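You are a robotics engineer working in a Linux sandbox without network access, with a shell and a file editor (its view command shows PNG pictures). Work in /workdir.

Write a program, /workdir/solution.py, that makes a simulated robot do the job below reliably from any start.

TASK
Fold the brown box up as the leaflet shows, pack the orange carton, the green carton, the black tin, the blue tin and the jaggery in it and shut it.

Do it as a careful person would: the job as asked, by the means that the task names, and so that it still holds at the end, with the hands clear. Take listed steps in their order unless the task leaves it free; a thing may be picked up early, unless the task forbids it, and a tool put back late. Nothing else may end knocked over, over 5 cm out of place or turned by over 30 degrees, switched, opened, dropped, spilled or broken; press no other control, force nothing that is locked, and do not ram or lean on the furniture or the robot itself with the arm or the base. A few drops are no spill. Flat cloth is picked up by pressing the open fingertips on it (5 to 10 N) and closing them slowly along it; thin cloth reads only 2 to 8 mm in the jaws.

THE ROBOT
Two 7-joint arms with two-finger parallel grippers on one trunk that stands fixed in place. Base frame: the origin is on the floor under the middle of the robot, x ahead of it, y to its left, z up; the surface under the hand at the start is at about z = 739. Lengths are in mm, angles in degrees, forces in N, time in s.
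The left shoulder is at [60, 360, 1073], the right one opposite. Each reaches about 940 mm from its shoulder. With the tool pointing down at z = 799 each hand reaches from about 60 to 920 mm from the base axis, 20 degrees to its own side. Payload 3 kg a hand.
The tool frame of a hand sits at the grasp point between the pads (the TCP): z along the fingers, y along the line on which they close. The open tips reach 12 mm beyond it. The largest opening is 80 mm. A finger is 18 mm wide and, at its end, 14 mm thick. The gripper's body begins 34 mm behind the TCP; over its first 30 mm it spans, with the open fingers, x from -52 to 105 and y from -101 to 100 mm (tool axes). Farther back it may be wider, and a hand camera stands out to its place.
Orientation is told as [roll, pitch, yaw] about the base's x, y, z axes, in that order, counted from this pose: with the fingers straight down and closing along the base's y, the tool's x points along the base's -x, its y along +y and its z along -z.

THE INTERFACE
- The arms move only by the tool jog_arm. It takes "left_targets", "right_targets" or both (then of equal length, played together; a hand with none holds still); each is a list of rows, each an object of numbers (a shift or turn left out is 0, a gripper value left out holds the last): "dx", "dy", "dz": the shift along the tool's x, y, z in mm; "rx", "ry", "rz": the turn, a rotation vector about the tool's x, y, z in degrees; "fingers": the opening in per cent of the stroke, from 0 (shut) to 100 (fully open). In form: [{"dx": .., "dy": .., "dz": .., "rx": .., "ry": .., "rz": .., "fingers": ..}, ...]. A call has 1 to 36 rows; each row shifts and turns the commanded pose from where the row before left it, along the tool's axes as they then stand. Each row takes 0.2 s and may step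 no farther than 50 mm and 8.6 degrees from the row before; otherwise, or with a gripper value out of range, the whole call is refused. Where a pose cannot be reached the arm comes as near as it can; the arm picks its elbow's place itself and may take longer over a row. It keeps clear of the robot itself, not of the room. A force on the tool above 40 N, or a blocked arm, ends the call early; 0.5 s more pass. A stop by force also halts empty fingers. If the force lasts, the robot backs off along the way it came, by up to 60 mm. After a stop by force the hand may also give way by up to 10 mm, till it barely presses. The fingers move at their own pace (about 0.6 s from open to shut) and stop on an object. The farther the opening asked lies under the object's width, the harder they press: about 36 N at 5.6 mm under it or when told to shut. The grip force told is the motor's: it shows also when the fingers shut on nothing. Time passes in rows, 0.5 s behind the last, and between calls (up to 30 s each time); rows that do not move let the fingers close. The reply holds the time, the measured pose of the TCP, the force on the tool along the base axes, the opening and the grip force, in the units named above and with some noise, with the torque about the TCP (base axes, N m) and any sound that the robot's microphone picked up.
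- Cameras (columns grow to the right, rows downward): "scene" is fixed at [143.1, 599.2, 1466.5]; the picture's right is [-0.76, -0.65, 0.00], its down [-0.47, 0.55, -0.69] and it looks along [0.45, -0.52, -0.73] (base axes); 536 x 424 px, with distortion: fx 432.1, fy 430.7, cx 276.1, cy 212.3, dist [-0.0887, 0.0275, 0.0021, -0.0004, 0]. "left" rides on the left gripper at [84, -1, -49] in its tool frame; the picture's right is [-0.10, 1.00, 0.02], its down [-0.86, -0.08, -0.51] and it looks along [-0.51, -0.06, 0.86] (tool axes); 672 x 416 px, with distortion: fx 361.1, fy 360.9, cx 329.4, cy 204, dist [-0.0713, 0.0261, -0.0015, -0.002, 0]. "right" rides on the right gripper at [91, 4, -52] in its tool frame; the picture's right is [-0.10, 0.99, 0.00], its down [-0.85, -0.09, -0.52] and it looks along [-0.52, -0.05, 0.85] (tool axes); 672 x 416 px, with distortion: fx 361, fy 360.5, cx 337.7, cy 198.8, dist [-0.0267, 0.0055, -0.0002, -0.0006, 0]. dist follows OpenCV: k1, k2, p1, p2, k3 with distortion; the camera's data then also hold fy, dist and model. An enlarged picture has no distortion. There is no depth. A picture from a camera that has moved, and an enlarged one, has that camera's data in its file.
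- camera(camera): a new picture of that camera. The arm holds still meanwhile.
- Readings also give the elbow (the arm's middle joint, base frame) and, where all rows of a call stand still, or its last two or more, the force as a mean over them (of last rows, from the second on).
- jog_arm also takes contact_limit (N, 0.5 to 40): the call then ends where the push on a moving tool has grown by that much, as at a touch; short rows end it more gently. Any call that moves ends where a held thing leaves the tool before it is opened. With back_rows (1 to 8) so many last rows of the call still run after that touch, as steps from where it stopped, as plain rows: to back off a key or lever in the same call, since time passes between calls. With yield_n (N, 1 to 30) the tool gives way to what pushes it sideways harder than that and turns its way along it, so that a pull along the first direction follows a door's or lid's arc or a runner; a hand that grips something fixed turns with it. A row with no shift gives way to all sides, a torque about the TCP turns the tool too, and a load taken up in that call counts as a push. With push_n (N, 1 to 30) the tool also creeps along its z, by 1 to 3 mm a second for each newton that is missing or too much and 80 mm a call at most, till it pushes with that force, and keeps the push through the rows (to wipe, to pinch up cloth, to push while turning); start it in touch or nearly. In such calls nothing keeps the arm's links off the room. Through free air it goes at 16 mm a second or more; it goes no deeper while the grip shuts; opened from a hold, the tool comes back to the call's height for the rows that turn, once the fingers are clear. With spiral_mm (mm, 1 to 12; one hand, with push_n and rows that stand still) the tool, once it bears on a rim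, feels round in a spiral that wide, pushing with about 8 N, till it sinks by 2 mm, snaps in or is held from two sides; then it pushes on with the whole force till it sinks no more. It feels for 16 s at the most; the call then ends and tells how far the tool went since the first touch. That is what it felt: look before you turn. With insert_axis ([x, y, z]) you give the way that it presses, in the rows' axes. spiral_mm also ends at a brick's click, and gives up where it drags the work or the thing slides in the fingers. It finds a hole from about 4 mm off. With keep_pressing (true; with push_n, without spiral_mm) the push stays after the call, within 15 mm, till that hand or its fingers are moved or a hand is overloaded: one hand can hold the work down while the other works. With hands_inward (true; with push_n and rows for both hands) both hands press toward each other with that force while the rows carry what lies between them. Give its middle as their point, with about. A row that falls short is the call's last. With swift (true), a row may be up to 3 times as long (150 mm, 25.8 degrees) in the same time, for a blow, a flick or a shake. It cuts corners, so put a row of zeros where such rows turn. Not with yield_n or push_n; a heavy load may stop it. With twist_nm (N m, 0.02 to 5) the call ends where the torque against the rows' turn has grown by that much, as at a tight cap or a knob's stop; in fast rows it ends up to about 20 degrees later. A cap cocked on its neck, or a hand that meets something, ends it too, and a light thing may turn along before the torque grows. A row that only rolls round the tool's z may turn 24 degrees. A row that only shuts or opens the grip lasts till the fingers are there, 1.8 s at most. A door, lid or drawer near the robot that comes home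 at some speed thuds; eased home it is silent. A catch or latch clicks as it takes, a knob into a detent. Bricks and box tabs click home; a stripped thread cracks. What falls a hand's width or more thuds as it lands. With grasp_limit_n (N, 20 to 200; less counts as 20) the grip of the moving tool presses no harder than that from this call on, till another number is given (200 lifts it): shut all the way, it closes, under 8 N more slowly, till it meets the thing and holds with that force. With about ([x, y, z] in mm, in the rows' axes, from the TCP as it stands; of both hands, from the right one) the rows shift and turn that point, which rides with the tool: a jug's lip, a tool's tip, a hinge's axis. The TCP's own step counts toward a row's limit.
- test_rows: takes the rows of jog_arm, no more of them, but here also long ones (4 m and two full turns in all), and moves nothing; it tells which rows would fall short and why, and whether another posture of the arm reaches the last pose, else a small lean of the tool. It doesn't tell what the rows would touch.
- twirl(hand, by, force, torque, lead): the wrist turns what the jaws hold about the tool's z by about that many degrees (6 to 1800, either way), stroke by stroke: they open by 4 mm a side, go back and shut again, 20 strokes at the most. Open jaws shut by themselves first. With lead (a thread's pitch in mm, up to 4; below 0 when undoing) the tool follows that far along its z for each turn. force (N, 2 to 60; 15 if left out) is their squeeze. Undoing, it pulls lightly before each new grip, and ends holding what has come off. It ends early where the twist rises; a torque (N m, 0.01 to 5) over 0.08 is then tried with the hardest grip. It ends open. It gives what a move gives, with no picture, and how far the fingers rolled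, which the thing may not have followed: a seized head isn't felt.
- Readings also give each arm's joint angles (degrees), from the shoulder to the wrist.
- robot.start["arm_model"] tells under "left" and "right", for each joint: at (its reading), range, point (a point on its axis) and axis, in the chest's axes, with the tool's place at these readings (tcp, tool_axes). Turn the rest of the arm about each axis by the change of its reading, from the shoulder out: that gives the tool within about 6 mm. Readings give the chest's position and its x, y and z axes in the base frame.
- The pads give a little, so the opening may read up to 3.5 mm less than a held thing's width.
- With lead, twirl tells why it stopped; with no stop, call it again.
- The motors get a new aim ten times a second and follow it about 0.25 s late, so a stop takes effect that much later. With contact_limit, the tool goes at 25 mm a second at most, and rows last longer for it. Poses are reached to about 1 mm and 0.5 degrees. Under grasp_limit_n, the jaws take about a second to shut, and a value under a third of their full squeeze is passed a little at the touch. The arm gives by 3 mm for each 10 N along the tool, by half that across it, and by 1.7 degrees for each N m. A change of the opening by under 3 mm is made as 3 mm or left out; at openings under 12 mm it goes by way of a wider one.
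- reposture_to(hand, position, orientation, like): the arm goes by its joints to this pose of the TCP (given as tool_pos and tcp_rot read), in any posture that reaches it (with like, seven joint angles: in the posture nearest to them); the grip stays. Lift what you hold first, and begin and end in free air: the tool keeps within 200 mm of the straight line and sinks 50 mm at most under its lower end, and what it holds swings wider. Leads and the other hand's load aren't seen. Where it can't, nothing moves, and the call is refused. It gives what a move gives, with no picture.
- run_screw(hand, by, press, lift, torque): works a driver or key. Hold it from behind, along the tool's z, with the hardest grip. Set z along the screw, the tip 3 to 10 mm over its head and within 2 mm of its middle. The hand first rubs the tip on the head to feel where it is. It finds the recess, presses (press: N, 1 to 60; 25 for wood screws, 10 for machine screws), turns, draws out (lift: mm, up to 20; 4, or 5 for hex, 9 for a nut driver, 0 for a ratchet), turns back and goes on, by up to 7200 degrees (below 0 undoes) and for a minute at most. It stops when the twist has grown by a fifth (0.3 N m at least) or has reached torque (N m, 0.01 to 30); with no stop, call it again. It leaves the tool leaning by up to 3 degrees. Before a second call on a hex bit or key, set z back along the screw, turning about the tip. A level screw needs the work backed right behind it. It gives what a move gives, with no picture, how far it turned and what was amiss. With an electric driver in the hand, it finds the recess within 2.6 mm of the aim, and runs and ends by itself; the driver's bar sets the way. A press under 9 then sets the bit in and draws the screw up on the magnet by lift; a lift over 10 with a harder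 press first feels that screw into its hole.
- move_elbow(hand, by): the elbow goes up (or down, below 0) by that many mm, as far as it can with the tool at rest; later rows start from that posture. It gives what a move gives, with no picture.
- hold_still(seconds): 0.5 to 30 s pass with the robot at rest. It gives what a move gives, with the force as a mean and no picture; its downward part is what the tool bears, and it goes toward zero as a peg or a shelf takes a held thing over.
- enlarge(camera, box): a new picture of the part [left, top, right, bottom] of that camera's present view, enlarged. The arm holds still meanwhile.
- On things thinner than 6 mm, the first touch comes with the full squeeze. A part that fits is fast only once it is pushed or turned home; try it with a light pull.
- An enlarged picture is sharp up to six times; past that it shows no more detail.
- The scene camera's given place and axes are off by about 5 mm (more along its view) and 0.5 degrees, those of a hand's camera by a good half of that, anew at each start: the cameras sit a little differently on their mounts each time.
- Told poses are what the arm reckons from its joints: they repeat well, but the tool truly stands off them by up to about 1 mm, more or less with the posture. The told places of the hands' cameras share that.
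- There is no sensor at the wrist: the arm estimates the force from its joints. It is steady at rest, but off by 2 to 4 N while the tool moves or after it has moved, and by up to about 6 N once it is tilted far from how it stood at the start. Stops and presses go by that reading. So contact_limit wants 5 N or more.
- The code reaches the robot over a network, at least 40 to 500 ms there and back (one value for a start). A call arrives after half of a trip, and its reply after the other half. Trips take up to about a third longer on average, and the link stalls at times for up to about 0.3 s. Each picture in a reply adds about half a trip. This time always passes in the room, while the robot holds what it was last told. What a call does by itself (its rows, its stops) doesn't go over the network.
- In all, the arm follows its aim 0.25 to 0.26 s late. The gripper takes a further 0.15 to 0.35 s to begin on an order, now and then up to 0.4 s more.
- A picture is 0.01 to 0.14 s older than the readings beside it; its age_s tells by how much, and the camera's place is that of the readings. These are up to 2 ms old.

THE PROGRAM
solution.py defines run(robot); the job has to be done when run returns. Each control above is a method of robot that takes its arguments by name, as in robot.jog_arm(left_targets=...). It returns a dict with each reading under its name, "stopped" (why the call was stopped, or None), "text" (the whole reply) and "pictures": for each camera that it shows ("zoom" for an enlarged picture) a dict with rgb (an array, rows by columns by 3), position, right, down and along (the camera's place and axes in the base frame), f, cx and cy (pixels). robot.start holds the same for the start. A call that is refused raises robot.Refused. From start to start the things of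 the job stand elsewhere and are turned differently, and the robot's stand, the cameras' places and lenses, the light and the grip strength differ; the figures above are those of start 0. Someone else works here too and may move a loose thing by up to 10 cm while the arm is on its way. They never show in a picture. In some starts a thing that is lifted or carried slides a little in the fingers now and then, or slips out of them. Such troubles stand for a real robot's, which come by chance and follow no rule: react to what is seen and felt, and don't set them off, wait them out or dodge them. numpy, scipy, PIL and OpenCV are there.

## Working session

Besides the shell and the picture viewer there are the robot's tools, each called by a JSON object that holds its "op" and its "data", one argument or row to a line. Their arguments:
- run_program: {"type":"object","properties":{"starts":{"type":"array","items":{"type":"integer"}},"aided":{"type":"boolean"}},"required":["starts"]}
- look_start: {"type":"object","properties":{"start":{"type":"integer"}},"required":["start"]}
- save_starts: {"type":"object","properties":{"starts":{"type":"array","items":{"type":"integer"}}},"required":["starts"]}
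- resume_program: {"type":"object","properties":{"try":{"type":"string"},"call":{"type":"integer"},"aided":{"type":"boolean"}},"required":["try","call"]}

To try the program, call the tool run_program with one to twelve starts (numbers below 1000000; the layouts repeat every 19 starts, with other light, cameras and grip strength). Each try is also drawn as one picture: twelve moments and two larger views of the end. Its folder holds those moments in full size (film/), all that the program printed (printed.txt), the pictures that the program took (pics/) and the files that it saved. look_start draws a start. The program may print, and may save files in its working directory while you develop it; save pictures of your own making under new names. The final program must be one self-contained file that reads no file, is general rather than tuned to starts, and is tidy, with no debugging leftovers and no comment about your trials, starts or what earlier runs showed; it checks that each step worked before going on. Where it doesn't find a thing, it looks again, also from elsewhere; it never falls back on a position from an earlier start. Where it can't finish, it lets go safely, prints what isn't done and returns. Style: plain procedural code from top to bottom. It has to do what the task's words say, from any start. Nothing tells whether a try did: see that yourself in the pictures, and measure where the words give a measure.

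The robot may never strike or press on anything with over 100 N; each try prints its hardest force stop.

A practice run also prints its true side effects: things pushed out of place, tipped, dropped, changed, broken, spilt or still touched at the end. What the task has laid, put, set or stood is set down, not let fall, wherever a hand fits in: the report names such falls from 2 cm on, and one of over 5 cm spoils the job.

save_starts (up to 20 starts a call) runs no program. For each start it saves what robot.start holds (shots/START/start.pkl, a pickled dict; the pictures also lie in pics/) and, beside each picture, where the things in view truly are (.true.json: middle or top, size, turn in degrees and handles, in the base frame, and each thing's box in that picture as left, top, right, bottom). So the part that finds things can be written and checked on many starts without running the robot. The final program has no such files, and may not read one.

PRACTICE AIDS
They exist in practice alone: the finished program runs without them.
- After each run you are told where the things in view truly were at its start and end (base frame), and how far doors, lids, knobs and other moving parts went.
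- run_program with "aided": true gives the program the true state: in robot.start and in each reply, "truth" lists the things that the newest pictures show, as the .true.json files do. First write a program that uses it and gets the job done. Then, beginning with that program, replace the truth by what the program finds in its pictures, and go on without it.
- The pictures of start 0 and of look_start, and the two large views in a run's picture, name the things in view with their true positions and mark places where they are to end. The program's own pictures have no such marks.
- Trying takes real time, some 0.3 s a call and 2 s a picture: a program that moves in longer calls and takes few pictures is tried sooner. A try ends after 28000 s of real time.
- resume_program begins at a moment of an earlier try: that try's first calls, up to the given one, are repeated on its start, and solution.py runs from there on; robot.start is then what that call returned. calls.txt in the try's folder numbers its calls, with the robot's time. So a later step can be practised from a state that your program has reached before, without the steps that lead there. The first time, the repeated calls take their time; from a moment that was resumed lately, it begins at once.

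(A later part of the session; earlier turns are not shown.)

View /tmp/m.png

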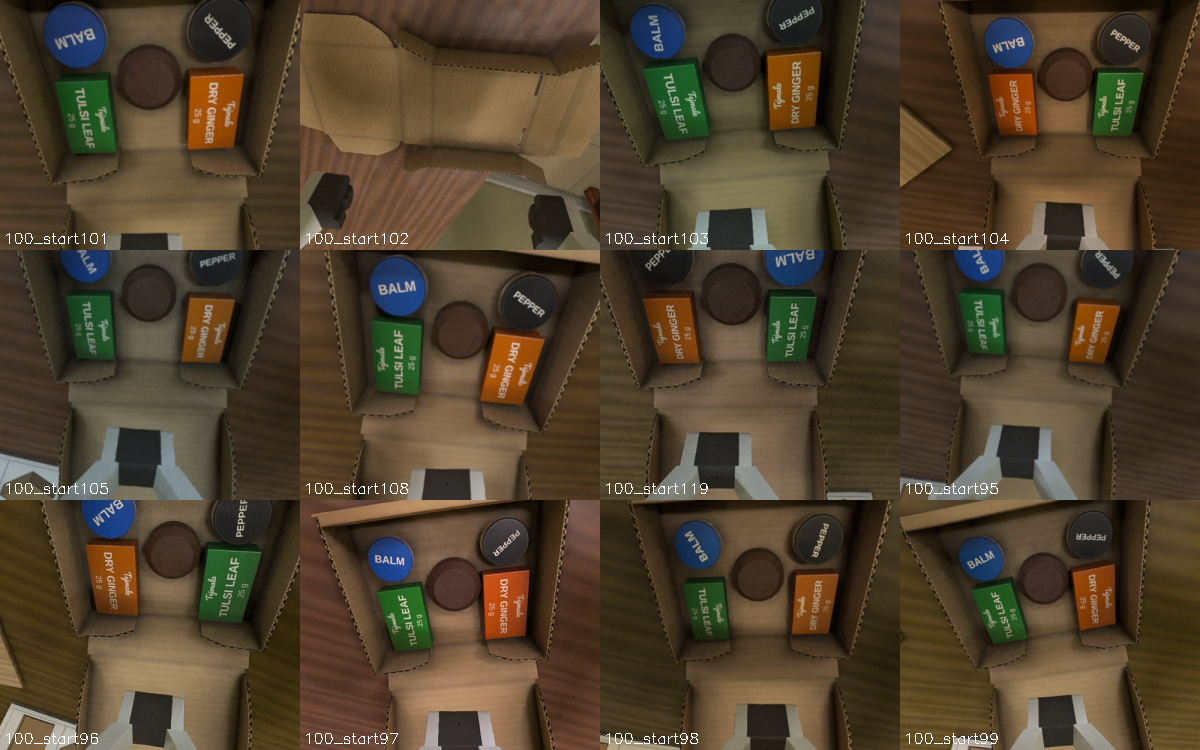

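{"op": "run_program", "data": {
  "starts": [106,107,109,110,111,112,113,120,121,122,123,124]
}}

```text
start 106: the program ran to its end; ended at 1130 s after 500 calls; force stops 0; side effects: none; picture: runs/110_start106/film.png
truly, at the start (base frame, mm): brown box middle [446.0, 121.0, 742.0], turned -82.0 degrees; orange carton middle [510.0, -310.0, 758.0], turned 173.0 degrees; brown box inside top [447.0, 122.0, 743.0], turned -82.0 degrees; green carton middle [564.0, -244.0, 758.0], turned -41.0 degrees; black tin middle [508.0, -160.0, 758.0], turned -57.0 degrees; blue tin middle [465.0, -233.0, 758.0], turned 94.0 degrees; jaggery middle [438.0, -156.0, 759.0], turned 126.0 degrees; brown box lid middle [647.0, 151.0, 742.0], turned to 0.0 degrees (shut 90.0, open 0.0); remedy board middle [500.0, -202.0, 744.0], turned -146.0 degrees; brown box back wall middle [549.0, 136.0, 742.0], turned to -0.0 degrees (shut 90.0, open 0.0); brown box left lid wing middle [635.0, 256.0, 742.0], turned to 0.0 degrees (shut 90.0, open 0.0); brown box lid flap middle [740.0, 164.0, 742.0], turned to 0.0 degrees (shut 90.0, open 0.0); brown box left back ear middle [532.0, 252.0, 742.0], turned to 0.0 degrees (shut 90.0, open 0.0); brown box right lid wing middle [665.0, 46.0, 742.0], turned to 0.0 degrees (shut 90.0, open 0.0); brown box right back ear middle [565.0, 21.0, 742.0], turned to 0.0 degrees (shut 90.0, open 0.0); yellow towel middle [419.0, -558.0, 761.0], its own corners [[448.0, -666.0, 741.0], [494.0, -608.0, 755.0], [358.0, -436.0, 741.0], [452.0, -631.0, 783.0]], 18% lying open
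truly, at the end (base frame, mm): brown box right lid wing middle [491.0, 64.0, 772.0], turned to 97.1 degrees (shut 90.0, open 0.0); brown box left lid wing middle [453.0, 229.0, 772.0], turned to 97.1 degrees (shut 90.0, open 0.0); brown box right side middle [489.0, 57.0, 767.0], turned to 90.6 degrees (shut 90.0, open 0.0); brown box left side middle [448.0, 234.0, 767.0], turned to 90.9 degrees (shut 90.0, open 0.0); brown box lid middle [475.0, 147.0, 791.0], turned to 92.8 degrees (shut 90.0, open 0.0); brown box back wall middle [546.0, 164.0, 767.0], turned to 87.5 degrees (shut 90.0, open 0.0); brown box wall top middle [394.0, 128.0, 792.0], turned to 81.8 degrees (shut 90.0, open 0.0); brown box lid flap middle [402.0, 130.0, 770.0], turned to 86.9 degrees (shut 90.0, open 0.0); brown box inner wall middle [398.0, 129.0, 768.0], turned to 97.2 degrees (shut 90.0, open 0.0); brown box front wall middle [391.0, 128.0, 767.0], turned to 89.5 degrees (shut 90.0, open 0.0); remedy board middle [500.0, -202.0, 744.0], turned -146.0 degrees
truly, parts that move: brown box lid turns from 90 (shut) to 0 (open) degrees: 0 at the start, -0.1 to 92.8 on the way, 92.8 at the end; brown box back wall turns from 90 (shut) to 0 (open) degrees: -0 at the start, -2 to 90.6 on the way, 87.5 at the end; brown box left lid wing turns from 90 (shut) to 0 (open) degrees: 0 at the start, -0.2 to 163.7 on the way, 97.1 at the end; brown box lid flap turns from 90 (shut) to 0 (open) degrees: 0 at the start, 0 to 113 on the way, 86.9 at the end; brown box left back ear turns from 90 (shut) to 0 (open) degrees: 0 at the start, -59.5 to 159.8 on the way, 89.5 at the end; brown box right lid wing turns from 90 (shut) to 0 (open) degrees: 0 at the start, 0 to 164.8 on the way, 97.1 at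 the end; brown box right back ear turns from 90 (shut) to 0 (open) degrees: 0 at the start, -55.1 to 158.4 on the way, 89.5 at the end; brown box right side turns from 90 (shut) to 0 (open) degrees: 0 at the start, 0 to 153.6 on the way, 90.6 at the end
The box is folded, packed and shut.

start 107: the program ran to its end; ended at 1010 s after 530 calls; force stops 1, the hardest at 40 N; side effects: none; picture: runs/110_start107/film.png
truly, at the start (base frame, mm): brown box middle [377.0, 214.0, 741.0], turned -84.0 degrees; orange carton middle [575.0, -14.0, 757.0], turned 39.0 degrees; brown box inside top [379.0, 214.0, 742.0], turned -84.0 degrees; green carton middle [553.0, -86.0, 757.0], turned -19.0 degrees; black tin middle [678.0, -39.0, 757.0], turned -42.0 degrees; blue tin middle [657.0, -132.0, 757.0], turned 137.0 degrees; jaggery middle [750.0, -61.0, 758.0], turned -63.0 degrees; remedy board middle [652.0, -69.0, 743.0], turned 84.0 degrees; brown box left back ear middle [469.0, 341.0, 741.0], turned to 0.0 degrees (shut 90.0, open 0.0); brown box left lid wing middle [572.0, 341.0, 741.0], turned to 0.0 degrees (shut 90.0, open 0.0); brown box back wall middle [481.0, 225.0, 741.0], turned to -0.0 degrees (shut 90.0, open 0.0); brown box lid middle [580.0, 235.0, 741.0], turned to 0.0 degrees (shut 90.0, open 0.0); brown box left side middle [366.0, 330.0, 741.0], turned to 0.0 degrees (shut 90.0, open 0.0); brown box lid flap middle [674.0, 244.0, 741.0], turned to 0.0 degrees (shut 90.0, open 0.0); brown box right lid wing middle [594.0, 130.0, 741.0], turned to 0.0 degrees (shut 90.0, open 0.0); brown box right back ear middle [492.0, 109.0, 741.0], turned to 0.0 degrees (shut 90.0, open 0.0)
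truly, at the end (base frame, mm): brown box middle [445.0, 190.0, 741.0], turned -76.0 degrees; black tin middle [398.0, 235.0, 752.0], turned -38.0 degrees; blue tin middle [424.0, 129.0, 752.0], turned 142.0 degrees; jaggery middle [444.0, 191.0, 753.0], turned -149.0 degrees; brown box right lid wing middle [470.0, 108.0, 772.0], turned to 96.1 degrees (shut 90.0, open 0.0); brown box left lid wing middle [427.0, 274.0, 772.0], turned to 91.4 degrees (shut 90.0, open 0.0); brown box right side middle [468.0, 101.0, 766.0], turned to 90.7 degrees (shut 90.0, open 0.0); brown box right back ear middle [534.0, 147.0, 765.0], turned to 89.5 degrees (shut 90.0, open 0.0); brown box left side middle [423.0, 278.0, 766.0], turned to 90.1 degrees (shut 90.0, open 0.0); brown box lid middle [452.0, 191.0, 792.0], turned to 91.9 degrees (shut 90.0, open 0.0); brown box left back ear middle [503.0, 270.0, 766.0], turned to 89.5 degrees (shut 90.0, open 0.0); brown box back wall middle [523.0, 209.0, 766.0], turned to 87.4 degrees (shut 90.0, open 0.0); brown box wall top middle [372.0, 171.0, 791.0], turned to 80.9 degrees (shut 90.0, open 0.0); brown box left front ear middle [356.0, 231.0, 766.0], turned to 89.6 degrees (shut 90.0, open 0.0); brown box lid flap middle [380.0, 173.0, 772.0], turned to 87.7 degrees (shut 90.0, open 0.0); brown box inner wall middle [375.0, 172.0, 767.0], turned to 98.2 degrees (shut 90.0, open 0.0)
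truly, parts that move: brown box left back ear turns from 90 (shut) to 0 (open) degrees: 0 at the start, -60.2 to 158 on the way, 89.5 at the end; brown box left lid wing turns from 90 (shut) to 0 (open) degrees: 0 at the start, -1.5 to 162.6 on the way, 91.4 at the end; brown box back wall turns from 90 (shut) to 0 (open) degrees: -0 at the start, -2 to 90.6 on the way, 87.4 at the end; brown box lid turns from 90 (shut) to 0 (open) degrees: 0 at the start, 0 to 91.9 on the way, 91.9 at the end; brown box left side turns from 90 (shut) to 0 (open) degrees: 0 at the start, 0 to 155.1 on the way, 90.1 at the end; brown box lid flap turns from 90 (shut) to 0 (open) degrees: 0 at the start, 0 to 110.8 on the way, 87.7 at the end; brown box right lid wing turns from 90 (shut) to 0 (open) degrees: 0 at the start, -0.2 to 162.7 on the way, 96.1 at the end; brown box right back ear turns from 90 (shut) to 0 (open) degrees: 0 at the start, -53.3 to 158.3 on the way, 89.5 at the end
  41 STOP in row 32 (right hand): the force on the tool passed its limit at 4
  retry crease_right_side stopped in row 32 (right hand): the force on the tool passed its limit at 40 N (the readin
42 trouble: l(-70.7,15.2,128.5)F(2,-1,1)g69.7 r(113.7,16.0,16.5)F(-1,1,3)g74.6
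  63 amiss {'right side': 4}
The box is folded, packed and shut.

start 109: the program ran to its end; ended at 996 s after 550 calls; force stops 0; side effects: none; picture: runs/110_start109/film.png
truly, at the start (base frame, mm): brown box middle [425.0, 259.0, 732.0], turned -63.0 degrees; orange carton middle [761.0, -77.0, 750.0], turned 134.0 degrees; brown box inside top [427.0, 260.0, 734.0], turned -63.0 degrees; green carton middle [694.0, -167.0, 750.0], turned -170.0 degrees; black tin middle [655.0, -53.0, 750.0], turned -152.0 degrees; blue tin middle [621.0, -155.0, 750.0], turned 123.0 degrees; jaggery middle [575.0, -45.0, 750.0], turned -89.0 degrees; brown box back wall middle [518.0, 307.0, 732.0], turned to -0.0 degrees (shut 90.0, open 0.0); brown box lid middle [606.0, 353.0, 732.0], turned to 0.0 degrees (shut 90.0, open 0.0); brown box right back ear middle [571.0, 204.0, 732.0], turned to 0.0 degrees (shut 90.0, open 0.0); brown box left back ear middle [464.0, 410.0, 732.0], turned to 0.0 degrees (shut 90.0, open 0.0); brown box right lid wing middle [657.0, 260.0, 732.0], turned to 0.0 degrees (shut 90.0, open 0.0); brown box right side middle [479.0, 156.0, 732.0], turned to -0.0 degrees (shut 90.0, open 0.0); brown box left lid wing middle [559.0, 448.0, 732.0], turned to 0.0 degrees (shut 90.0, open 0.0); brown box left side middle [371.0, 363.0, 732.0], turned to 0.0 degrees (shut 90.0, open 0.0); remedy board middle [655.0, -102.0, 735.0], turned -119.0 degrees
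truly, at the end (base frame, mm): brown box right lid wing middle [474.0, 101.0, 763.0], turned to 97.9 degrees (shut 90.0, open 0.0); brown box left lid wing middle [428.0, 264.0, 763.0], turned to 95.4 degrees (shut 90.0, open 0.0); brown box right side middle [472.0, 93.0, 758.0], turned to 90.8 degrees (shut 90.0, open 0.0); brown box left side middle [423.0, 268.0, 758.0], turned to 91.1 degrees (shut 90.0, open 0.0); brown box lid middle [454.0, 183.0, 782.0], turned to 93.1 degrees (shut 90.0, open 0.0); brown box back wall middle [525.0, 202.0, 758.0], turned to 87.5 degrees (shut 90.0, open 0.0); brown box wall top middle [374.0, 160.0, 783.0], turned to 80.5 degrees (shut 90.0, open 0.0); brown box lid flap middle [382.0, 163.0, 760.0], turned to 86.7 degrees (shut 90.0, open 0.0); brown box inner wall middle [378.0, 161.0, 759.0], turned to 98.6 degrees (shut 90.0, open 0.0); brown box front wall middle [371.0, 159.0, 758.0], turned to 89.5 degrees (shut 90.0, open 0.0); remedy board middle [655.0, -102.0, 735.0], turned -119.0 degrees
truly, parts that move: brown box back wall turns from 90 (shut) to 0 (open) degrees: -0 at the start, -1.9 to 90.6 on the way, 87.5 at the end; brown box lid turns from 90 (shut) to 0 (open) degrees: 0 at the start, 0 to 93.1 on the way, 93.1 at the end; brown box right back ear turns from 90 (shut) to 0 (open) degrees: 0 at the start, -55.7 to 158.9 on the way, 89.5 at the end; brown box left back ear turns from 90 (shut) to 0 (open) degrees: 0 at the start, -63.3 to 159.7 on the way, 89.5 at the end; brown box right lid wing turns from 90 (shut) to 0 (open) degrees: 0 at the start, -0.1 to 165.5 on the way, 97.9 at the end; brown box right side turns from 90 (shut) to 0 (open) degrees: -0 at the start, -0 to 153.8 on the way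, 90.8 at the end; brown box left lid wing turns from 90 (shut) to 0 (open) degrees: 0 at the start, -0.5 to 164.8 on the way, 95.4 at the end; brown box left side turns from 90 (shut) to 0 (open) degrees: 0 at the start, 0 to 156.1 on the way, 91.1 at the end
The box is folded, packed and shut.

start 110: the program ran to its end; ended at 1041 s after 518 calls; force stops 0; side effects: none; picture: runs/110_start110/film.png
truly, at the start (base frame, mm): brown box middle [457.0, 62.0, 732.0], turned -106.0 degrees; orange carton middle [462.0, -253.0, 749.0], turned -150.0 degrees; brown box inside top [459.0, 61.0, 734.0], turned -106.0 degrees; green carton middle [418.0, -323.0, 749.0], turned 167.0 degrees; black tin middle [561.0, -275.0, 748.0], turned -92.0 degrees; blue tin middle [493.0, -362.0, 748.0], turned 62.0 degrees; jaggery middle [605.0, -362.0, 748.0], turned 13.0 degrees; brown box back wall middle [558.0, 33.0, 732.0], turned to -0.0 degrees (shut 90.0, open 0.0); brown box right back ear middle [525.0, -79.0, 732.0], turned to 0.0 degrees (shut 90.0, open 0.0); brown box lid middle [653.0, 5.0, 732.0], turned to 0.0 degrees (shut 90.0, open 0.0); brown box right lid wing middle [626.0, -98.0, 732.0], turned to 0.0 degrees (shut 90.0, open 0.0); brown box right side middle [425.0, -51.0, 732.0], turned to 0.0 degrees (shut 90.0, open 0.0); brown box left back ear middle [589.0, 145.0, 732.0], turned to 0.0 degrees (shut 90.0, open 0.0); brown box left lid wing middle [685.0, 106.0, 732.0], turned to 0.0 degrees (shut 90.0, open 0.0); brown box left side middle [490.0, 174.0, 732.0], turned to 0.0 degrees (shut 90.0, open 0.0); remedy board middle [528.0, -330.0, 735.0], turned 59.0 degrees
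truly, at the end (base frame, mm): brown box right lid wing middle [493.0, 65.0, 763.0], turned to 94.5 degrees (shut 90.0, open 0.0); brown box left lid wing middle [461.0, 234.0, 763.0], turned to 91.3 degrees (shut 90.0, open 0.0); brown box right side middle [491.0, 59.0, 758.0], turned to 90.5 degrees (shut 90.0, open 0.0); brown box left side middle [456.0, 238.0, 758.0], turned to 90.6 degrees (shut 90.0, open 0.0); brown box lid middle [480.0, 150.0, 782.0], turned to 92.9 degrees (shut 90.0, open 0.0); brown box back wall middle [552.0, 164.0, 758.0], turned to 87.5 degrees (shut 90.0, open 0.0); brown box wall top middle [399.0, 134.0, 783.0], turned to 80.8 degrees (shut 90.0, open 0.0); brown box lid flap middle [407.0, 136.0, 761.0], turned to 86.8 degrees (shut 90.0, open 0.0); brown box inner wall middle [402.0, 135.0, 759.0], turned to 98.3 degrees (shut 90.0, open 0.0); brown box front wall middle [395.0, 134.0, 758.0], turned to 89.5 degrees (shut 90.0, open 0.0); remedy leaflet middle [921.0, 94.0, 864.0], turned -97.0 degrees
truly, parts that move: brown box back wall turns from 90 (shut) to 0 (open) degrees: -0 at the start, -2 to 90.6 on the way, 87.5 at the end; brown box right back ear turns from 90 (shut) to 0 (open) degrees: 0 at the start, -58.9 to 157.7 on the way, 89.5 at the end; brown box lid turns from 90 (shut) to 0 (open) degrees: 0 at the start, -0.1 to 92.9 on the way, 92.9 at the end; brown box right lid wing turns from 90 (shut) to 0 (open) degrees: 0 at the start, 0 to 162.3 on the way, 94.5 at the end; brown box right side turns from 90 (shut) to 0 (open) degrees: 0 at the start, 0 to 154.8 on the way, 90.5 at the end; brown box left back ear turns from 90 (shut) to 0 (open) degrees: 0 at the start, -54.1 to 159.5 on the way, 89.5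 at the end; brown box left lid wing turns from 90 (shut) to 0 (open) degrees: 0 at the start, -0.2 to 163.1 on the way, 91.3 at the end; brown box left side turns from 90 (shut) to 0 (open) degrees: 0 at the start, 0 to 153.3 on the way, 90.6 at the end
The box is folded, packed and shut.

start 111: the program ran to its end; ended at 1042 s after 534 calls; force stops 0; side effects: none; picture: runs/110_start111/film.png
truly, at the start (base frame, mm): brown box middle [518.0, 111.0, 740.0], turned -86.0 degrees; orange carton middle [744.0, -231.0, 756.0], turned 180.0 degrees; brown box inside top [520.0, 111.0, 742.0], turned -86.0 degrees; green carton middle [721.0, -153.0, 756.0], turned 133.0 degrees; black tin middle [598.0, -153.0, 756.0], turned 74.0 degrees; blue tin middle [646.0, -273.0, 756.0], turned 70.0 degrees; jaggery middle [525.0, -240.0, 757.0], turned -138.0 degrees; brown box back wall middle [622.0, 118.0, 740.0], turned to -0.0 degrees (shut 90.0, open 0.0); brown box left side middle [510.0, 227.0, 740.0], turned to 0.0 degrees (shut 90.0, open 0.0); brown box left back ear middle [613.0, 235.0, 740.0], turned to 0.0 degrees (shut 90.0, open 0.0); brown box front wall middle [414.0, 103.0, 740.0], turned to -0.0 degrees (shut 90.0, open 0.0); brown box right side middle [527.0, -5.0, 740.0], turned to 0.0 degrees (shut 90.0, open 0.0); brown box right back ear middle [630.0, 2.0, 740.0], turned to 0.0 degrees (shut 90.0, open 0.0); brown box left front ear middle [405.0, 220.0, 740.0], turned to -0.0 degrees (shut 90.0, open 0.0); brown box lid middle [721.0, 125.0, 740.0], turned to 0.0 degrees (shut 90.0, open 0.0); brown box wall top middle [386.0, 101.0, 740.0], turned to -0.0 degrees (shut 90.0, open 0.0)
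truly, at the end (base frame, mm): brown box right lid wing middle [488.0, 65.0, 771.0], turned to 98.0 degrees (shut 90.0, open 0.0); brown box left lid wing middle [452.0, 232.0, 771.0], turned to 94.2 degrees (shut 90.0, open 0.0); brown box right side middle [485.0, 58.0, 765.0], turned to 90.6 degrees (shut 90.0, open 0.0); brown box left side middle [447.0, 236.0, 765.0], turned to 90.5 degrees (shut 90.0, open 0.0); brown box lid middle [473.0, 149.0, 790.0], turned to 92.5 degrees (shut 90.0, open 0.0); brown box back wall middle [545.0, 164.0, 765.0], turned to 87.5 degrees (shut 90.0, open 0.0); brown box wall top middle [392.0, 131.0, 791.0], turned to 80.4 degrees (shut 90.0, open 0.0); brown box lid flap middle [400.0, 133.0, 770.0], turned to 87.2 degrees (shut 90.0, open 0.0); brown box inner wall middle [396.0, 132.0, 767.0], turned to 98.6 degrees (shut 90.0, open 0.0); brown box front wall middle [389.0, 131.0, 765.0], turned to 89.5 degrees (shut 90.0, open 0.0); remedy board middle [633.0, -220.0, 742.0], turned -79.0 degrees
truly, parts that move: brown box back wall turns from 90 (shut) to 0 (open) degrees: -0 at the start, -2.1 to 90.6 on the way, 87.5 at the end; brown box left side turns from 90 (shut) to 0 (open) degrees: 0 at the start, 0 to 155.5 on the way, 90.5 at the end; brown box left back ear turns from 90 (shut) to 0 (open) degrees: 0 at the start, -61.4 to 158.3 on the way, 89.5 at the end; brown box front wall turns from 90 (shut) to 0 (open) degrees: -0 at the start, -0 to 90.6 on the way, 89.5 at the end; brown box right side turns from 90 (shut) to 0 (open) degrees: 0 at the start, 0 to 154.4 on the way, 90.6 at the end; brown box right back ear turns from 90 (shut) to 0 (open) degrees: 0 at the start, -57.8 to 158.1 on the way,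 89.5 at the end; brown box left front ear turns from 90 (shut) to 0 (open) degrees: -0 at the start, -61.5 to 156.1 on the way, 89.6 at the end; brown box lid turns from 90 (shut) to 0 (open) degrees: 0 at the start, -0.5 to 92.5 on the way, 92.5 at the end
  181 amiss {'front wall': 5}
The box is folded, packed and shut.

start 112: the program ran to its end; ended at 1055 s after 520 calls; force stops 0; side effects: none; picture: runs/110_start112/film.png
truly, at the start (base frame, mm): brown box middle [589.0, 205.0, 746.0], turned -102.0 degrees; orange carton middle [617.0, -193.0, 762.0], turned -96.0 degrees; brown box inside top [591.0, 204.0, 747.0], turned -102.0 degrees; green carton middle [539.0, -198.0, 762.0], turned -75.0 degrees; black tin middle [533.0, -89.0, 763.0], turned -23.0 degrees; blue tin middle [626.0, -89.0, 763.0], turned 32.0 degrees; jaggery middle [556.0, -31.0, 763.0], turned 14.0 degrees; brown box front wall middle [487.0, 226.0, 746.0], turned to -0.0 degrees (shut 90.0, open 0.0); brown box left front ear middle [511.0, 341.0, 746.0], turned to -0.0 degrees (shut 90.0, open 0.0); brown box wall top middle [460.0, 232.0, 746.0], turned to -0.0 degrees (shut 90.0, open 0.0); brown box left side middle [614.0, 319.0, 746.0], turned to 0.0 degrees (shut 90.0, open 0.0); remedy board middle [567.0, -115.0, 748.0], turned -173.0 degrees; brown box inner wall middle [432.0, 238.0, 746.0], turned to -0.0 degrees (shut 90.0, open 0.0); brown box right front ear middle [462.0, 113.0, 746.0], turned to -0.0 degrees (shut 90.0, open 0.0); brown box back wall middle [691.0, 183.0, 746.0], turned to -0.0 degrees (shut 90.0, open 0.0); brown box left back ear middle [715.0, 297.0, 746.0], turned to 0.0 degrees (shut 90.0, open 0.0)
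truly, at the end (base frame, mm): brown box right lid wing middle [573.0, 122.0, 776.0], turned to 97.6 degrees (shut 90.0, open 0.0); brown box left lid wing middle [565.0, 292.0, 776.0], turned to 95.3 degrees (shut 90.0, open 0.0); brown box right side middle [570.0, 115.0, 771.0], turned to 90.3 degrees (shut 90.0, open 0.0); brown box left side middle [561.0, 298.0, 771.0], turned to 90.5 degrees (shut 90.0, open 0.0); brown box lid middle [572.0, 207.0, 795.0], turned to 93.0 degrees (shut 90.0, open 0.0); brown box back wall middle [645.0, 211.0, 771.0], turned to 87.5 degrees (shut 90.0, open 0.0); brown box wall top middle [489.0, 203.0, 796.0], turned to 80.9 degrees (shut 90.0, open 0.0); brown box lid flap middle [498.0, 203.0, 774.0], turned to 86.7 degrees (shut 90.0, open 0.0); brown box inner wall middle [493.0, 203.0, 772.0], turned to 98.1 degrees (shut 90.0, open 0.0); brown box front wall middle [486.0, 203.0, 771.0], turned to 89.5 degrees (shut 90.0, open 0.0); remedy board middle [567.0, -115.0, 748.0], turned -173.0 degrees
truly, parts that move: brown box front wall turns from 90 (shut) to 0 (open) degrees: -0 at the start, -0 to 90.6 on the way, 89.5 at the end; brown box left front ear turns from 90 (shut) to 0 (open) degrees: -0 at the start, -59.7 to 153.7 on the way, 89.6 at the end; brown box wall top turns from 90 (shut) to 0 (open) degrees: -0 at the start, -0.1 to 98.3 on the way, 80.9 at the end; brown box left side turns from 90 (shut) to 0 (open) degrees: 0 at the start, 0 to 155 on the way, 90.5 at the end; brown box inner wall turns from 90 (shut) to 0 (open) degrees: -0 at the start, -0 to 109.5 on the way, 98.1 at the end; brown box right front ear turns from 90 (shut) to 0 (open) degrees: -0 at the start, -52 to 154 on the way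, 89.6 at the end; brown box back wall turns from 90 (shut) to 0 (open) degrees: -0 at the start, -1.9 to 90.6 on the way, 87.5 at the end; brown box left back ear turns from 90 (shut) to 0 (open) degrees: 0 at the start, -59.6 to 159.3 on the way, 89.5 at the end
The box is folded, packed and shut.

start 113: the program ran to its end; ended at 983 s after 509 calls; force stops 0; side effects: none; picture: runs/110_start113/film.png
truly, at the start (base frame, mm): brown box middle [446.0, 258.0, 744.0], turned -40.0 degrees; orange carton middle [666.0, -11.0, 760.0], turned -151.0 degrees; brown box inside top [447.0, 259.0, 745.0], turned -40.0 degrees; green carton middle [560.0, -35.0, 760.0], turned -148.0 degrees; black tin middle [569.0, -93.0, 761.0], turned -22.0 degrees; blue tin middle [659.0, -103.0, 761.0], turned -22.0 degrees; jaggery middle [595.0, -201.0, 760.0], turned -45.0 degrees; brown box right side middle [536.0, 183.0, 744.0], turned to 0.0 degrees (shut 90.0, open 0.0); brown box right back ear middle [602.0, 263.0, 744.0], turned to 0.0 degrees (shut 90.0, open 0.0); brown box back wall middle [513.0, 338.0, 744.0], turned to -0.0 degrees (shut 90.0, open 0.0); remedy board middle [623.0, -109.0, 746.0], turned 0.0 degrees; brown box right front ear middle [468.0, 102.0, 744.0], turned to -0.0 degrees (shut 90.0, open 0.0); brown box front wall middle [379.0, 178.0, 744.0], turned to -0.0 degrees (shut 90.0, open 0.0); brown box wall top middle [361.0, 156.0, 744.0], turned to -0.0 degrees (shut 90.0, open 0.0); brown box left side middle [357.0, 333.0, 744.0], turned to 0.0 degrees (shut 90.0, open 0.0); brown box right lid wing middle [660.0, 348.0, 744.0], turned to 0.0 degrees (shut 90.0, open 0.0)
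truly, at the end (base frame, mm): brown box left lid wing middle [417.0, 272.0, 775.0], turned to 92.7 degrees (shut 90.0, open 0.0); brown box right lid wing middle [471.0, 109.0, 775.0], turned to 96.7 degrees (shut 90.0, open 0.0); brown box left side middle [412.0, 275.0, 769.0], turned to 90.5 degrees (shut 90.0, open 0.0); brown box right side middle [469.0, 102.0, 769.0], turned to 90.5 degrees (shut 90.0, open 0.0); brown box lid middle [447.0, 191.0, 794.0], turned to 92.4 degrees (shut 90.0, open 0.0); brown box back wall middle [517.0, 213.0, 769.0], turned to 87.5 degrees (shut 90.0, open 0.0); brown box wall top middle [368.0, 165.0, 794.0], turned to 81.5 degrees (shut 90.0, open 0.0); brown box lid flap middle [376.0, 167.0, 773.0], turned to 87.3 degrees (shut 90.0, open 0.0); brown box inner wall middle [372.0, 166.0, 770.0], turned to 97.6 degrees (shut 90.0, open 0.0); brown box front wall middle [365.0, 164.0, 769.0], turned to 89.5 degrees (shut 90.0, open 0.0); remedy board middle [623.0, -109.0, 746.0], turned 0.0 degrees; remedy leaflet middle [900.0, 254.0, 875.0], turned -69.0 degrees
truly, parts that move: brown box right side turns from 90 (shut) to 0 (open) degrees: 0 at the start, 0 to 152 on the way, 90.5 at the end; brown box right back ear turns from 90 (shut) to 0 (open) degrees: 0 at the start, -49.4 to 159.2 on the way, 89.5 at the end; brown box back wall turns from 90 (shut) to 0 (open) degrees: -0 at the start, -2.1 to 90.6 on the way, 87.5 at the end; brown box right front ear turns from 90 (shut) to 0 (open) degrees: -0 at the start, -49.5 to 155.1 on the way, 89.6 at the end; brown box front wall turns from 90 (shut) to 0 (open) degrees: -0 at the start, -0 to 90.6 on the way, 89.5 at the end; brown box wall top turns from 90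 (shut) to 0 (open) degrees: -0 at the start, -0 to 98.3 on the way, 81.5 at the end; brown box left side turns from 90 (shut) to 0 (open) degrees: 0 at the start, 0 to 155.3 on the way, 90.5 at the end; brown box right lid wing turns from 90 (shut) to 0 (open) degrees: 0 at the start, -0.4 to 164.1 on the way, 96.7 at the end
The box is folded, packed and shut.

start 120: the program ran to its end; ended at 1153 s after 511 calls; force stops 1, the hardest at 40 N; side effects: none; picture: runs/110_start120/film.png
truly, at the start (base frame, mm): brown box middle [588.0, 180.0, 733.0], turned -26.0 degrees; orange carton middle [783.0, -147.0, 751.0], turned -25.0 degrees; brown box inside top [589.0, 181.0, 735.0], turned -26.0 degrees; green carton middle [682.0, -98.0, 751.0], turned 89.0 degrees; black tin middle [744.0, -213.0, 750.0], turned -128.0 degrees; blue tin middle [638.0, -166.0, 750.0], turned -64.0 degrees; jaggery middle [634.0, -265.0, 750.0], turned -178.0 degrees; brown box right side middle [693.0, 128.0, 733.0], turned to 0.0 degrees (shut 90.0, open 0.0); brown box front wall middle [542.0, 86.0, 733.0], turned to -0.0 degrees (shut 90.0, open 0.0); brown box right front ear middle [646.0, 34.0, 733.0], turned to -0.0 degrees (shut 90.0, open 0.0); brown box back wall middle [634.0, 273.0, 733.0], turned to -0.0 degrees (shut 90.0, open 0.0); brown box wall top middle [530.0, 61.0, 733.0], turned to -0.0 degrees (shut 90.0, open 0.0); remedy board middle [698.0, -191.0, 736.0], turned -28.0 degrees; brown box right back ear middle [738.0, 222.0, 733.0], turned to 0.0 degrees (shut 90.0, open 0.0); brown box inner wall middle [517.0, 36.0, 733.0], turned to -0.0 degrees (shut 90.0, open 0.0); brown box left side middle [483.0, 231.0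, 733.0], turned to 0.0 degrees (shut 90.0, open 0.0)
truly, at the end (base frame, mm): brown box middle [480.0, 148.0, 733.0], turned -76.0 degrees; green carton middle [521.0, 104.0, 745.0], turned 13.0 degrees; brown box right lid wing middle [505.0, 67.0, 764.0], turned to 96.5 degrees (shut 90.0, open 0.0); brown box left lid wing middle [463.0, 233.0, 764.0], turned to 92.1 degrees (shut 90.0, open 0.0); brown box right side middle [503.0, 60.0, 758.0], turned to 90.5 degrees (shut 90.0, open 0.0); brown box left side middle [458.0, 237.0, 758.0], turned to 90.5 degrees (shut 90.0, open 0.0); brown box right back ear middle [569.0, 106.0, 758.0], turned to 89.5 degrees (shut 90.0, open 0.0); brown box left back ear middle [539.0, 228.0, 758.0], turned to 89.5 degrees (shut 90.0, open 0.0); brown box lid middle [487.0, 150.0, 783.0], turned to 92.5 degrees (shut 90.0, open 0.0); brown box back wall middle [558.0, 168.0, 758.0], turned to 87.5 degrees (shut 90.0, open 0.0); brown box right front ear middle [422.0, 70.0, 758.0], turned to 89.6 degrees (shut 90.0, open 0.0); brown box wall top middle [407.0, 130.0, 784.0], turned to 81.3 degrees (shut 90.0, open 0.0); brown box left front ear middle [392.0, 190.0, 758.0], turned to 89.6 degrees (shut 90.0, open 0.0); brown box lid flap middle [415.0, 132.0, 762.0], turned to 87.1 degrees (shut 90.0, open 0.0); brown box inner wall middle [410.0, 131.0, 760.0], turned to 97.8 degrees (shut 90.0, open 0.0); brown box front wall middle [403.0, 129.0, 758.0], turned to 89.5 degrees (shut 90.0, open 0.0)
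truly, parts that move: brown box right side turns from 90 (shut) to 0 (open) degrees: 0 at the start, 0 to 153.6 on the way, 90.5 at the end; brown box front wall turns from 90 (shut) to 0 (open) degrees: -0 at the start, -0 to 90.6 on the way, 89.5 at the end; brown box right front ear turns from 90 (shut) to 0 (open) degrees: -0 at the start, -55.2 to 152 on the way, 89.6 at the end; brown box back wall turns from 90 (shut) to 0 (open) degrees: -0 at the start, -2.1 to 90.6 on the way, 87.5 at the end; brown box wall top turns from 90 (shut) to 0 (open) degrees: -0 at the start, -0.1 to 98.4 on the way, 81.3 at the end; brown box right back ear turns from 90 (shut) to 0 (open) degrees: 0 at the start, -55.1 to 158.2 on the way, 89.5 at the end; brown box inner wall turns from 90 (shut) to 0 (open) degrees: -0 at the start, -0 to 108.9 on the way, 97.8 at the end; brown box left side turns from 90 (shut) to 0 (open) degrees: 0 at the start, 0 to 154.9 on the way, 90.5 at the end
  19 STOP in row 30 (left hand): the force on the tool passed its limit at 40
  retry drag_blank stopped in row 30 (left hand): the force on the tool passed its limit at 40 N (the reading
20 trouble: l(-109.8,-107.5,16.1)F(-2,-1,-0)g71.8 r(67.8,-444.7,299.8)F(-0,-1,1)g0.0
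The box is folded, packed and shut.

start 121: the program ran to its end; ended at 1017 s after 527 calls; force stops 1, the hardest at 40 N; side effects: none; picture: runs/110_start121/film.png
truly, at the start (base frame, mm): brown box middle [591.0, 204.0, 743.0], turned -131.0 degrees; orange carton middle [540.0, -14.0, 759.0], turned 35.0 degrees; brown box inside top [592.0, 203.0, 745.0], turned -131.0 degrees; green carton middle [502.0, -117.0, 759.0], turned -95.0 degrees; black tin middle [608.0, -76.0, 759.0], turned -3.0 degrees; blue tin middle [563.0, -151.0, 759.0], turned -91.0 degrees; jaggery middle [640.0, -197.0, 759.0], turned -54.0 degrees; brown box front wall middle [512.0, 273.0, 743.0], turned to -0.0 degrees (shut 90.0, open 0.0); brown box wall top middle [491.0, 292.0, 743.0], turned to -0.0 degrees (shut 90.0, open 0.0); brown box right front ear middle [435.0, 186.0, 743.0], turned to -0.0 degrees (shut 90.0, open 0.0); brown box inner wall middle [470.0, 310.0, 743.0], turned to -0.0 degrees (shut 90.0, open 0.0); brown box right side middle [514.0, 117.0, 743.0], turned to 0.0 degrees (shut 90.0, open 0.0); brown box left front ear middle [588.0, 361.0, 743.0], turned to -0.0 degrees (shut 90.0, open 0.0); brown box left side middle [668.0, 292.0, 743.0], turned to 0.0 degrees (shut 90.0, open 0.0); remedy board middle [583.0, -128.0, 745.0], turned 50.0 degrees; brown box back wall middle [669.0, 136.0, 743.0], turned to -0.0 degrees (shut 90.0, open 0.0)
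truly, at the end (base frame, mm): brown box middle [550.0, 207.0, 743.0], turned -91.0 degrees; orange carton middle [584.0, 262.0, 755.0], turned -2.0 degrees; brown box inside top [552.0, 207.0, 745.0], turned -91.0 degrees; green carton middle [581.0, 150.0, 755.0], turned 178.0 degrees; black tin middle [513.0, 263.0, 754.0], turned -13.0 degrees; blue tin middle [513.0, 153.0, 754.0], turned -105.0 degrees; jaggery middle [547.0, 204.0, 755.0], turned -155.0 degrees; brown box left lid wing middle [556.0, 294.0, 773.0], turned to 90.9 degrees (shut 90.0, open 0.0); brown box right lid wing middle [553.0, 123.0, 773.0], turned to 97.7 degrees (shut 90.0, open 0.0); brown box right side middle [548.0, 116.0, 768.0], turned to 90.6 degrees (shut 90.0, open 0.0); brown box left side middle [552.0, 299.0, 768.0], turned to 90.2 degrees (shut 90.0, open 0.0); brown box left back ear middle [627.0, 269.0, 768.0], turned to 89.5 degrees (shut 90.0, open 0.0); brown box right back ear middle [625.0, 143.0, 768.0], turned to 89.5 degrees (shut 90.0, open 0.0); brown box lid middle [557.0, 207.0, 792.0], turned to 93.2 degrees (shut 90.0, open 0.0); brown box left front ear middle [475.0, 271.0, 768.0], turned to 89.6 degrees (shut 90.0, open 0.0); brown box right front ear middle [473.0, 147.0, 768.0], turned to 89.6 degrees (shut 90.0, open 0.0)
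truly, parts that move: brown box front wall turns from 90 (shut) to 0 (open) degrees: -0 at the start, -0 to 90.5 on the way, 89.5 at the end; brown box wall top turns from 90 (shut) to 0 (open) degrees: -0 at the start, -0.2 to 98.1 on the way, 80.8 at the end; brown box right front ear turns from 90 (shut) to 0 (open) degrees: -0 at the start, -51.9 to 154.1 on the way, 89.6 at the end; brown box inner wall turns from 90 (shut) to 0 (open) degrees: -0 at the start, -0 to 109.5 on the way, 98.3 at the end; brown box right side turns from 90 (shut) to 0 (open) degrees: 0 at the start, 0 to 152.7 on the way, 90.6 at the end; brown box left front ear turns from 90 (shut) to 0 (open) degrees: -0 at the start, -58.5 to 154 on the way, 89.6 at the end; brown box left side turns from 90 (shut) to 0 (open) degrees: 0 at the start, 0 to 154.6 on the way, 90.2 at the end; brown box back wall turns from 90 (shut) to 0 (open) degrees: -0 at the start, -1.8 to 90.6 on the way, 87.5 at the end
  19 STOP in row 27 (left hand): the force on the tool passed its limit at 40
  retry drag_blank stopped in row 27 (left hand): the force on the tool passed its limit at 40 N (the reading
20 trouble: l(98.0,-104.3,16.4)F(1,2,-0)g72.0 r(433.7,195.8,299.7)F(-1,0,-1)g0.0
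The box is folded, packed and shut.

start 122: the program ran to its end; ended at 1000 s after 517 calls; force stops 0; side effects: none; picture: runs/110_start122/film.png
truly, at the start (base frame, mm): brown box middle [629.0, 204.0, 747.0], turned -61.0 degrees; orange carton middle [533.0, -94.0, 764.0], turned -177.0 degrees; brown box inside top [630.0, 205.0, 749.0], turned -61.0 degrees; green carton middle [544.0, -178.0, 764.0], turned -9.0 degrees; black tin middle [625.0, -191.0, 764.0], turned -55.0 degrees; blue tin middle [614.0, -111.0, 764.0], turned -180.0 degrees; jaggery middle [681.0, -146.0, 764.0], turned 78.0 degrees; remedy board middle [608.0, -132.0, 750.0], turned 95.0 degrees; brown box front wall middle [538.0, 153.0, 747.0], turned to -0.0 degrees (shut 90.0, open 0.0); brown box right side middle [685.0, 102.0, 747.0], turned to 0.0 degrees (shut 90.0, open 0.0); brown box back wall middle [720.0, 255.0, 747.0], turned to -0.0 degrees (shut 90.0, open 0.0); brown box left side middle [572.0, 306.0, 747.0], turned to 0.0 degrees (shut 90.0, open 0.0); brown box wall top middle [513.0, 140.0, 747.0], turned to -0.0 degrees (shut 90.0, open 0.0); brown box right front ear middle [594.0, 51.0, 747.0], turned to -0.0 degrees (shut 90.0, open 0.0); brown box inner wall middle [488.0, 126.0, 747.0], turned to -0.0 degrees (shut 90.0, open 0.0); brown box left front ear middle [480.0, 255.0, 747.0], turned to -0.0 degrees (shut 90.0, open 0.0)
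truly, at the end (base frame, mm): brown box right lid wing middle [519.0, 66.0, 777.0], turned to 95.4 degrees (shut 90.0, open 0.0); brown box left lid wing middle [479.0, 231.0, 777.0], turned to 94.6 degrees (shut 90.0, open 0.0); brown box right side middle [517.0, 59.0, 772.0], turned to 90.7 degrees (shut 90.0, open 0.0); brown box left side middle [474.0, 236.0, 772.0], turned to 91.1 degrees (shut 90.0, open 0.0); brown box lid middle [502.0, 149.0, 796.0], turned to 93.0 degrees (shut 90.0, open 0.0); brown box back wall middle [573.0, 166.0, 772.0], turned to 87.5 degrees (shut 90.0, open 0.0); brown box wall top middle [421.0, 129.0, 798.0], turned to 81.6 degrees (shut 90.0, open 0.0); brown box lid flap middle [429.0, 131.0, 775.0], turned to 86.7 degrees (shut 90.0, open 0.0); brown box inner wall middle [425.0, 130.0, 774.0], turned to 97.5 degrees (shut 90.0, open 0.0); brown box front wall middle [418.0, 129.0, 772.0], turned to 89.5 degrees (shut 90.0, open 0.0); remedy board middle [608.0, -132.0, 750.0], turned 95.0 degrees
truly, parts that move: brown box front wall turns from 90 (shut) to 0 (open) degrees: -0 at the start, -0 to 90.7 on the way, 89.5 at the end; brown box right side turns from 90 (shut) to 0 (open) degrees: 0 at the start, 0 to 154.6 on the way, 90.7 at the end; brown box back wall turns from 90 (shut) to 0 (open) degrees: -0 at the start, -2.1 to 90.6 on the way, 87.5 at the end; brown box left side turns from 90 (shut) to 0 (open) degrees: 0 at the start, 0 to 156.1 on the way, 91.1 at the end; brown box wall top turns from 90 (shut) to 0 (open) degrees: -0 at the start, -0.2 to 98.3 on the way, 81.6 at the end; brown box right front ear turns from 90 (shut) to 0 (open) degrees: -0 at the start, -58.5 to 154.3 on the way, 89.6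 at the end; brown box inner wall turns from 90 (shut) to 0 (open) degrees: -0 at the start, -0 to 108.7 on the way, 97.5 at the end; brown box left front ear turns from 90 (shut) to 0 (open) degrees: -0 at the start, -63.3 to 156.1 on the way, 89.6 at the end
The box is folded, packed and shut.

start 123: the program ran to its end; ended at 1147 s after 546 calls; force stops 1, the hardest at 40 N; side effects: none; picture: runs/110_start123/film.png
truly, at the start (base frame, mm): brown box middle [524.0, 251.0, 750.0], turned 5.0 degrees; orange carton middle [645.0, -177.0, 766.0], turned 151.0 degrees; brown box inside top [524.0, 253.0, 752.0], turned 5.0 degrees; green carton middle [691.0, -114.0, 766.0], turned -116.0 degrees; black tin middle [635.0, -76.0, 767.0], turned 71.0 degrees; blue tin middle [574.0, -144.0, 767.0], turned -73.0 degrees; jaggery middle [549.0, -18.0, 767.0], turned -88.0 degrees; brown box front wall middle [533.0, 147.0, 750.0], turned to -0.0 degrees (shut 90.0, open 0.0); brown box left front ear middle [417.0, 138.0, 750.0], turned to -0.0 degrees (shut 90.0, open 0.0); brown box left side middle [408.0, 242.0, 750.0], turned to 0.0 degrees (shut 90.0, open 0.0); brown box wall top middle [535.0, 119.0, 750.0], turned to -0.0 degrees (shut 90.0, open 0.0); brown box inner wall middle [537.0, 91.0, 750.0], turned to -0.0 degrees (shut 90.0, open 0.0); remedy board middle [619.0, -98.0, 753.0], turned -130.0 degrees; brown box back wall middle [516.0, 355.0, 750.0], turned to -0.0 degrees (shut 90.0, open 0.0); brown box right front ear middle [649.0, 156.0, 750.0], turned to -0.0 degrees (shut 90.0, open 0.0); brown box left back ear middle [400.0, 346.0, 750.0], turned to 0.0 degrees (shut 90.0, open 0.0)
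truly, at the end (base frame, mm): brown box middle [433.0, 184.0, 750.0], turned -75.0 degrees; brown box right lid wing middle [459.0, 103.0, 781.0], turned to 95.1 degrees (shut 90.0, open 0.0); brown box left lid wing middle [415.0, 268.0, 781.0], turned to 94.0 degrees (shut 90.0, open 0.0); brown box right side middle [456.0, 96.0, 775.0], turned to 90.8 degrees (shut 90.0, open 0.0); brown box left side middle [410.0, 273.0, 775.0], turned to 90.6 degrees (shut 90.0, open 0.0); brown box right back ear middle [523.0, 143.0, 775.0], turned to 89.5 degrees (shut 90.0, open 0.0); brown box left back ear middle [491.0, 265.0, 775.0], turned to 89.5 degrees (shut 90.0, open 0.0); brown box lid middle [440.0, 186.0, 800.0], turned to 92.7 degrees (shut 90.0, open 0.0); brown box back wall middle [511.0, 205.0, 775.0], turned to 87.5 degrees (shut 90.0, open 0.0); brown box wall top middle [360.0, 165.0, 801.0], turned to 80.6 degrees (shut 90.0, open 0.0); brown box left front ear middle [344.0, 225.0, 775.0], turned to 89.6 degrees (shut 90.0, open 0.0); brown box lid flap middle [368.0, 167.0, 779.0], turned to 87.0 degrees (shut 90.0, open 0.0); brown box inner wall middle [363.0, 166.0, 777.0], turned to 98.5 degrees (shut 90.0, open 0.0); brown box front wall middle [356.0, 164.0, 775.0], turned to 89.5 degrees (shut 90.0, open 0.0); remedy board middle [619.0, -98.0, 753.0], turned -130.0 degrees
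truly, parts that move: brown box front wall turns from 90 (shut) to 0 (open) degrees: -0 at the start, -0 to 90.8 on the way, 89.5 at the end; brown box left front ear turns from 90 (shut) to 0 (open) degrees: -0 at the start, -62.9 to 155.3 on the way, 89.6 at the end; brown box left side turns from 90 (shut) to 0 (open) degrees: 0 at the start, -0.3 to 156 on the way, 90.6 at the end; brown box wall top turns from 90 (shut) to 0 (open) degrees: -0 at the start, -0.3 to 98.3 on the way, 80.6 at the end; brown box inner wall turns from 90 (shut) to 0 (open) degrees: -0 at the start, -0 to 108.9 on the way, 98.5 at the end; brown box back wall turns from 90 (shut) to 0 (open) degrees: -0 at the start, -3.6 to 90.6 on the way, 87.5 at the end; brown box right front ear turns from 90 (shut) to 0 (open) degrees: -0 at the start, -55.2 to 154.4 on the way, 89.6 at the end; brown box left back ear turns from 90 (shut) to 0 (open) degrees: 0 at the start, -62.9 to 158.8 on the way, 89.5 at the end
  28 STOP in row 23 (left hand): the force on the tool passed its limit at 40
  retry drag_blank stopped in row 23 (left hand): the force on the tool passed its limit at 40 N (the reading
29 trouble: l(-58.3,-119.7,16.3)F(-0,-2,2)g72.0 r(198.8,-457.1,299.9)F(0,-2,-0)g0.0
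  80 amiss {'right side': 5}
The box is folded, packed and shut.

start 124: the program ran to its end; ended at 1083 s after 535 calls; force stops 0; side effects: none; picture: runs/110_start124/film.png
truly, at the start (base frame, mm): brown box middle [497.0, 96.0, 742.0], turned -54.0 degrees; orange carton middle [565.0, -157.0, 758.0], turned -22.0 degrees; brown box inside top [498.0, 97.0, 744.0], turned -54.0 degrees; green carton middle [650.0, -212.0, 758.0], turned -37.0 degrees; black tin middle [642.0, -322.0, 758.0], turned 122.0 degrees; blue tin middle [526.0, -291.0, 758.0], turned 32.0 degrees; jaggery middle [550.0, -375.0, 758.0], turned -29.0 degrees; brown box lid middle [662.0, 215.0, 742.0], turned to 0.0 degrees (shut 90.0, open 0.0); brown box back wall middle [582.0, 157.0, 742.0], turned to -0.0 degrees (shut 90.0, open 0.0); brown box right lid wing middle [727.0, 131.0, 742.0], turned to 0.0 degrees (shut 90.0, open 0.0); brown box right back ear middle [649.0, 62.0, 742.0], turned to 0.0 degrees (shut 90.0, open 0.0); brown box lid flap middle [739.0, 270.0, 742.0], turned to 0.0 degrees (shut 90.0, open 0.0); brown box left lid wing middle [603.0, 303.0, 742.0], turned to 0.0 degrees (shut 90.0, open 0.0); remedy leaflet middle [882.0, 79.0, 873.0], turned -94.0 degrees; remedy board middle [598.0, -275.0, 744.0], turned -16.0 degrees; brown box left back ear middle [513.0, 252.0, 742.0], turned to 0.0 degrees (shut 90.0, open 0.0)
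truly, at the end (base frame, mm): brown box right lid wing middle [465.0, 61.0, 773.0], turned to 93.7 degrees (shut 90.0, open 0.0); brown box left lid wing middle [424.0, 226.0, 773.0], turned to 95.0 degrees (shut 90.0, open 0.0); brown box right side middle [463.0, 54.0, 767.0], turned to 90.7 degrees (shut 90.0, open 0.0); brown box left side middle [418.0, 231.0, 767.0], turned to 90.5 degrees (shut 90.0, open 0.0); brown box lid middle [448.0, 145.0, 792.0], turned to 92.6 degrees (shut 90.0, open 0.0); brown box back wall middle [518.0, 162.0, 767.0], turned to 87.5 degrees (shut 90.0, open 0.0); brown box wall top middle [367.0, 124.0, 793.0], turned to 82.1 degrees (shut 90.0, open 0.0); brown box lid flap middle [375.0, 126.0, 771.0], turned to 87.1 degrees (shut 90.0, open 0.0); brown box inner wall middle [371.0, 125.0, 769.0], turned to 97.0 degrees (shut 90.0, open 0.0); brown box front wall middle [364.0, 123.0, 767.0], turned to 89.5 degrees (shut 90.0, open 0.0); remedy leaflet middle [882.0, 79.0, 873.0], turned -94.0 degrees; remedy board middle [598.0, -275.0, 744.0], turned -16.0 degrees
truly, parts that move: brown box lid turns from 90 (shut) to 0 (open) degrees: 0 at the start, -0.1 to 92.6 on the way, 92.6 at the end; brown box back wall turns from 90 (shut) to 0 (open) degrees: -0 at the start, -2 to 90.6 on the way, 87.5 at the end; brown box right lid wing turns from 90 (shut) to 0 (open) degrees: 0 at the start, 0 to 166.8 on the way, 93.7 at the end; brown box right back ear turns from 90 (shut) to 0 (open) degrees: 0 at the start, -51.8 to 159.6 on the way, 89.5 at the end; brown box lid flap turns from 90 (shut) to 0 (open) degrees: 0 at the start, -0.1 to 111.7 on the way, 87.1 at the end; brown box left lid wing turns from 90 (shut)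 to 0 (open) degrees: 0 at the start, -0.6 to 163.2 on the way, 95 at the end; brown box left back ear turns from 90 (shut) to 0 (open) degrees: 0 at the start, -64.5 to 157.2 on the way, 89.5 at the end; brown box front wall turns from 90 (shut) to 0 (open) degrees: -0 at the start, -0.2 to 90.5 on the way, 89.5 at the end
  60 amiss {'right side': 4}
The box is folded, packed and shut.
```

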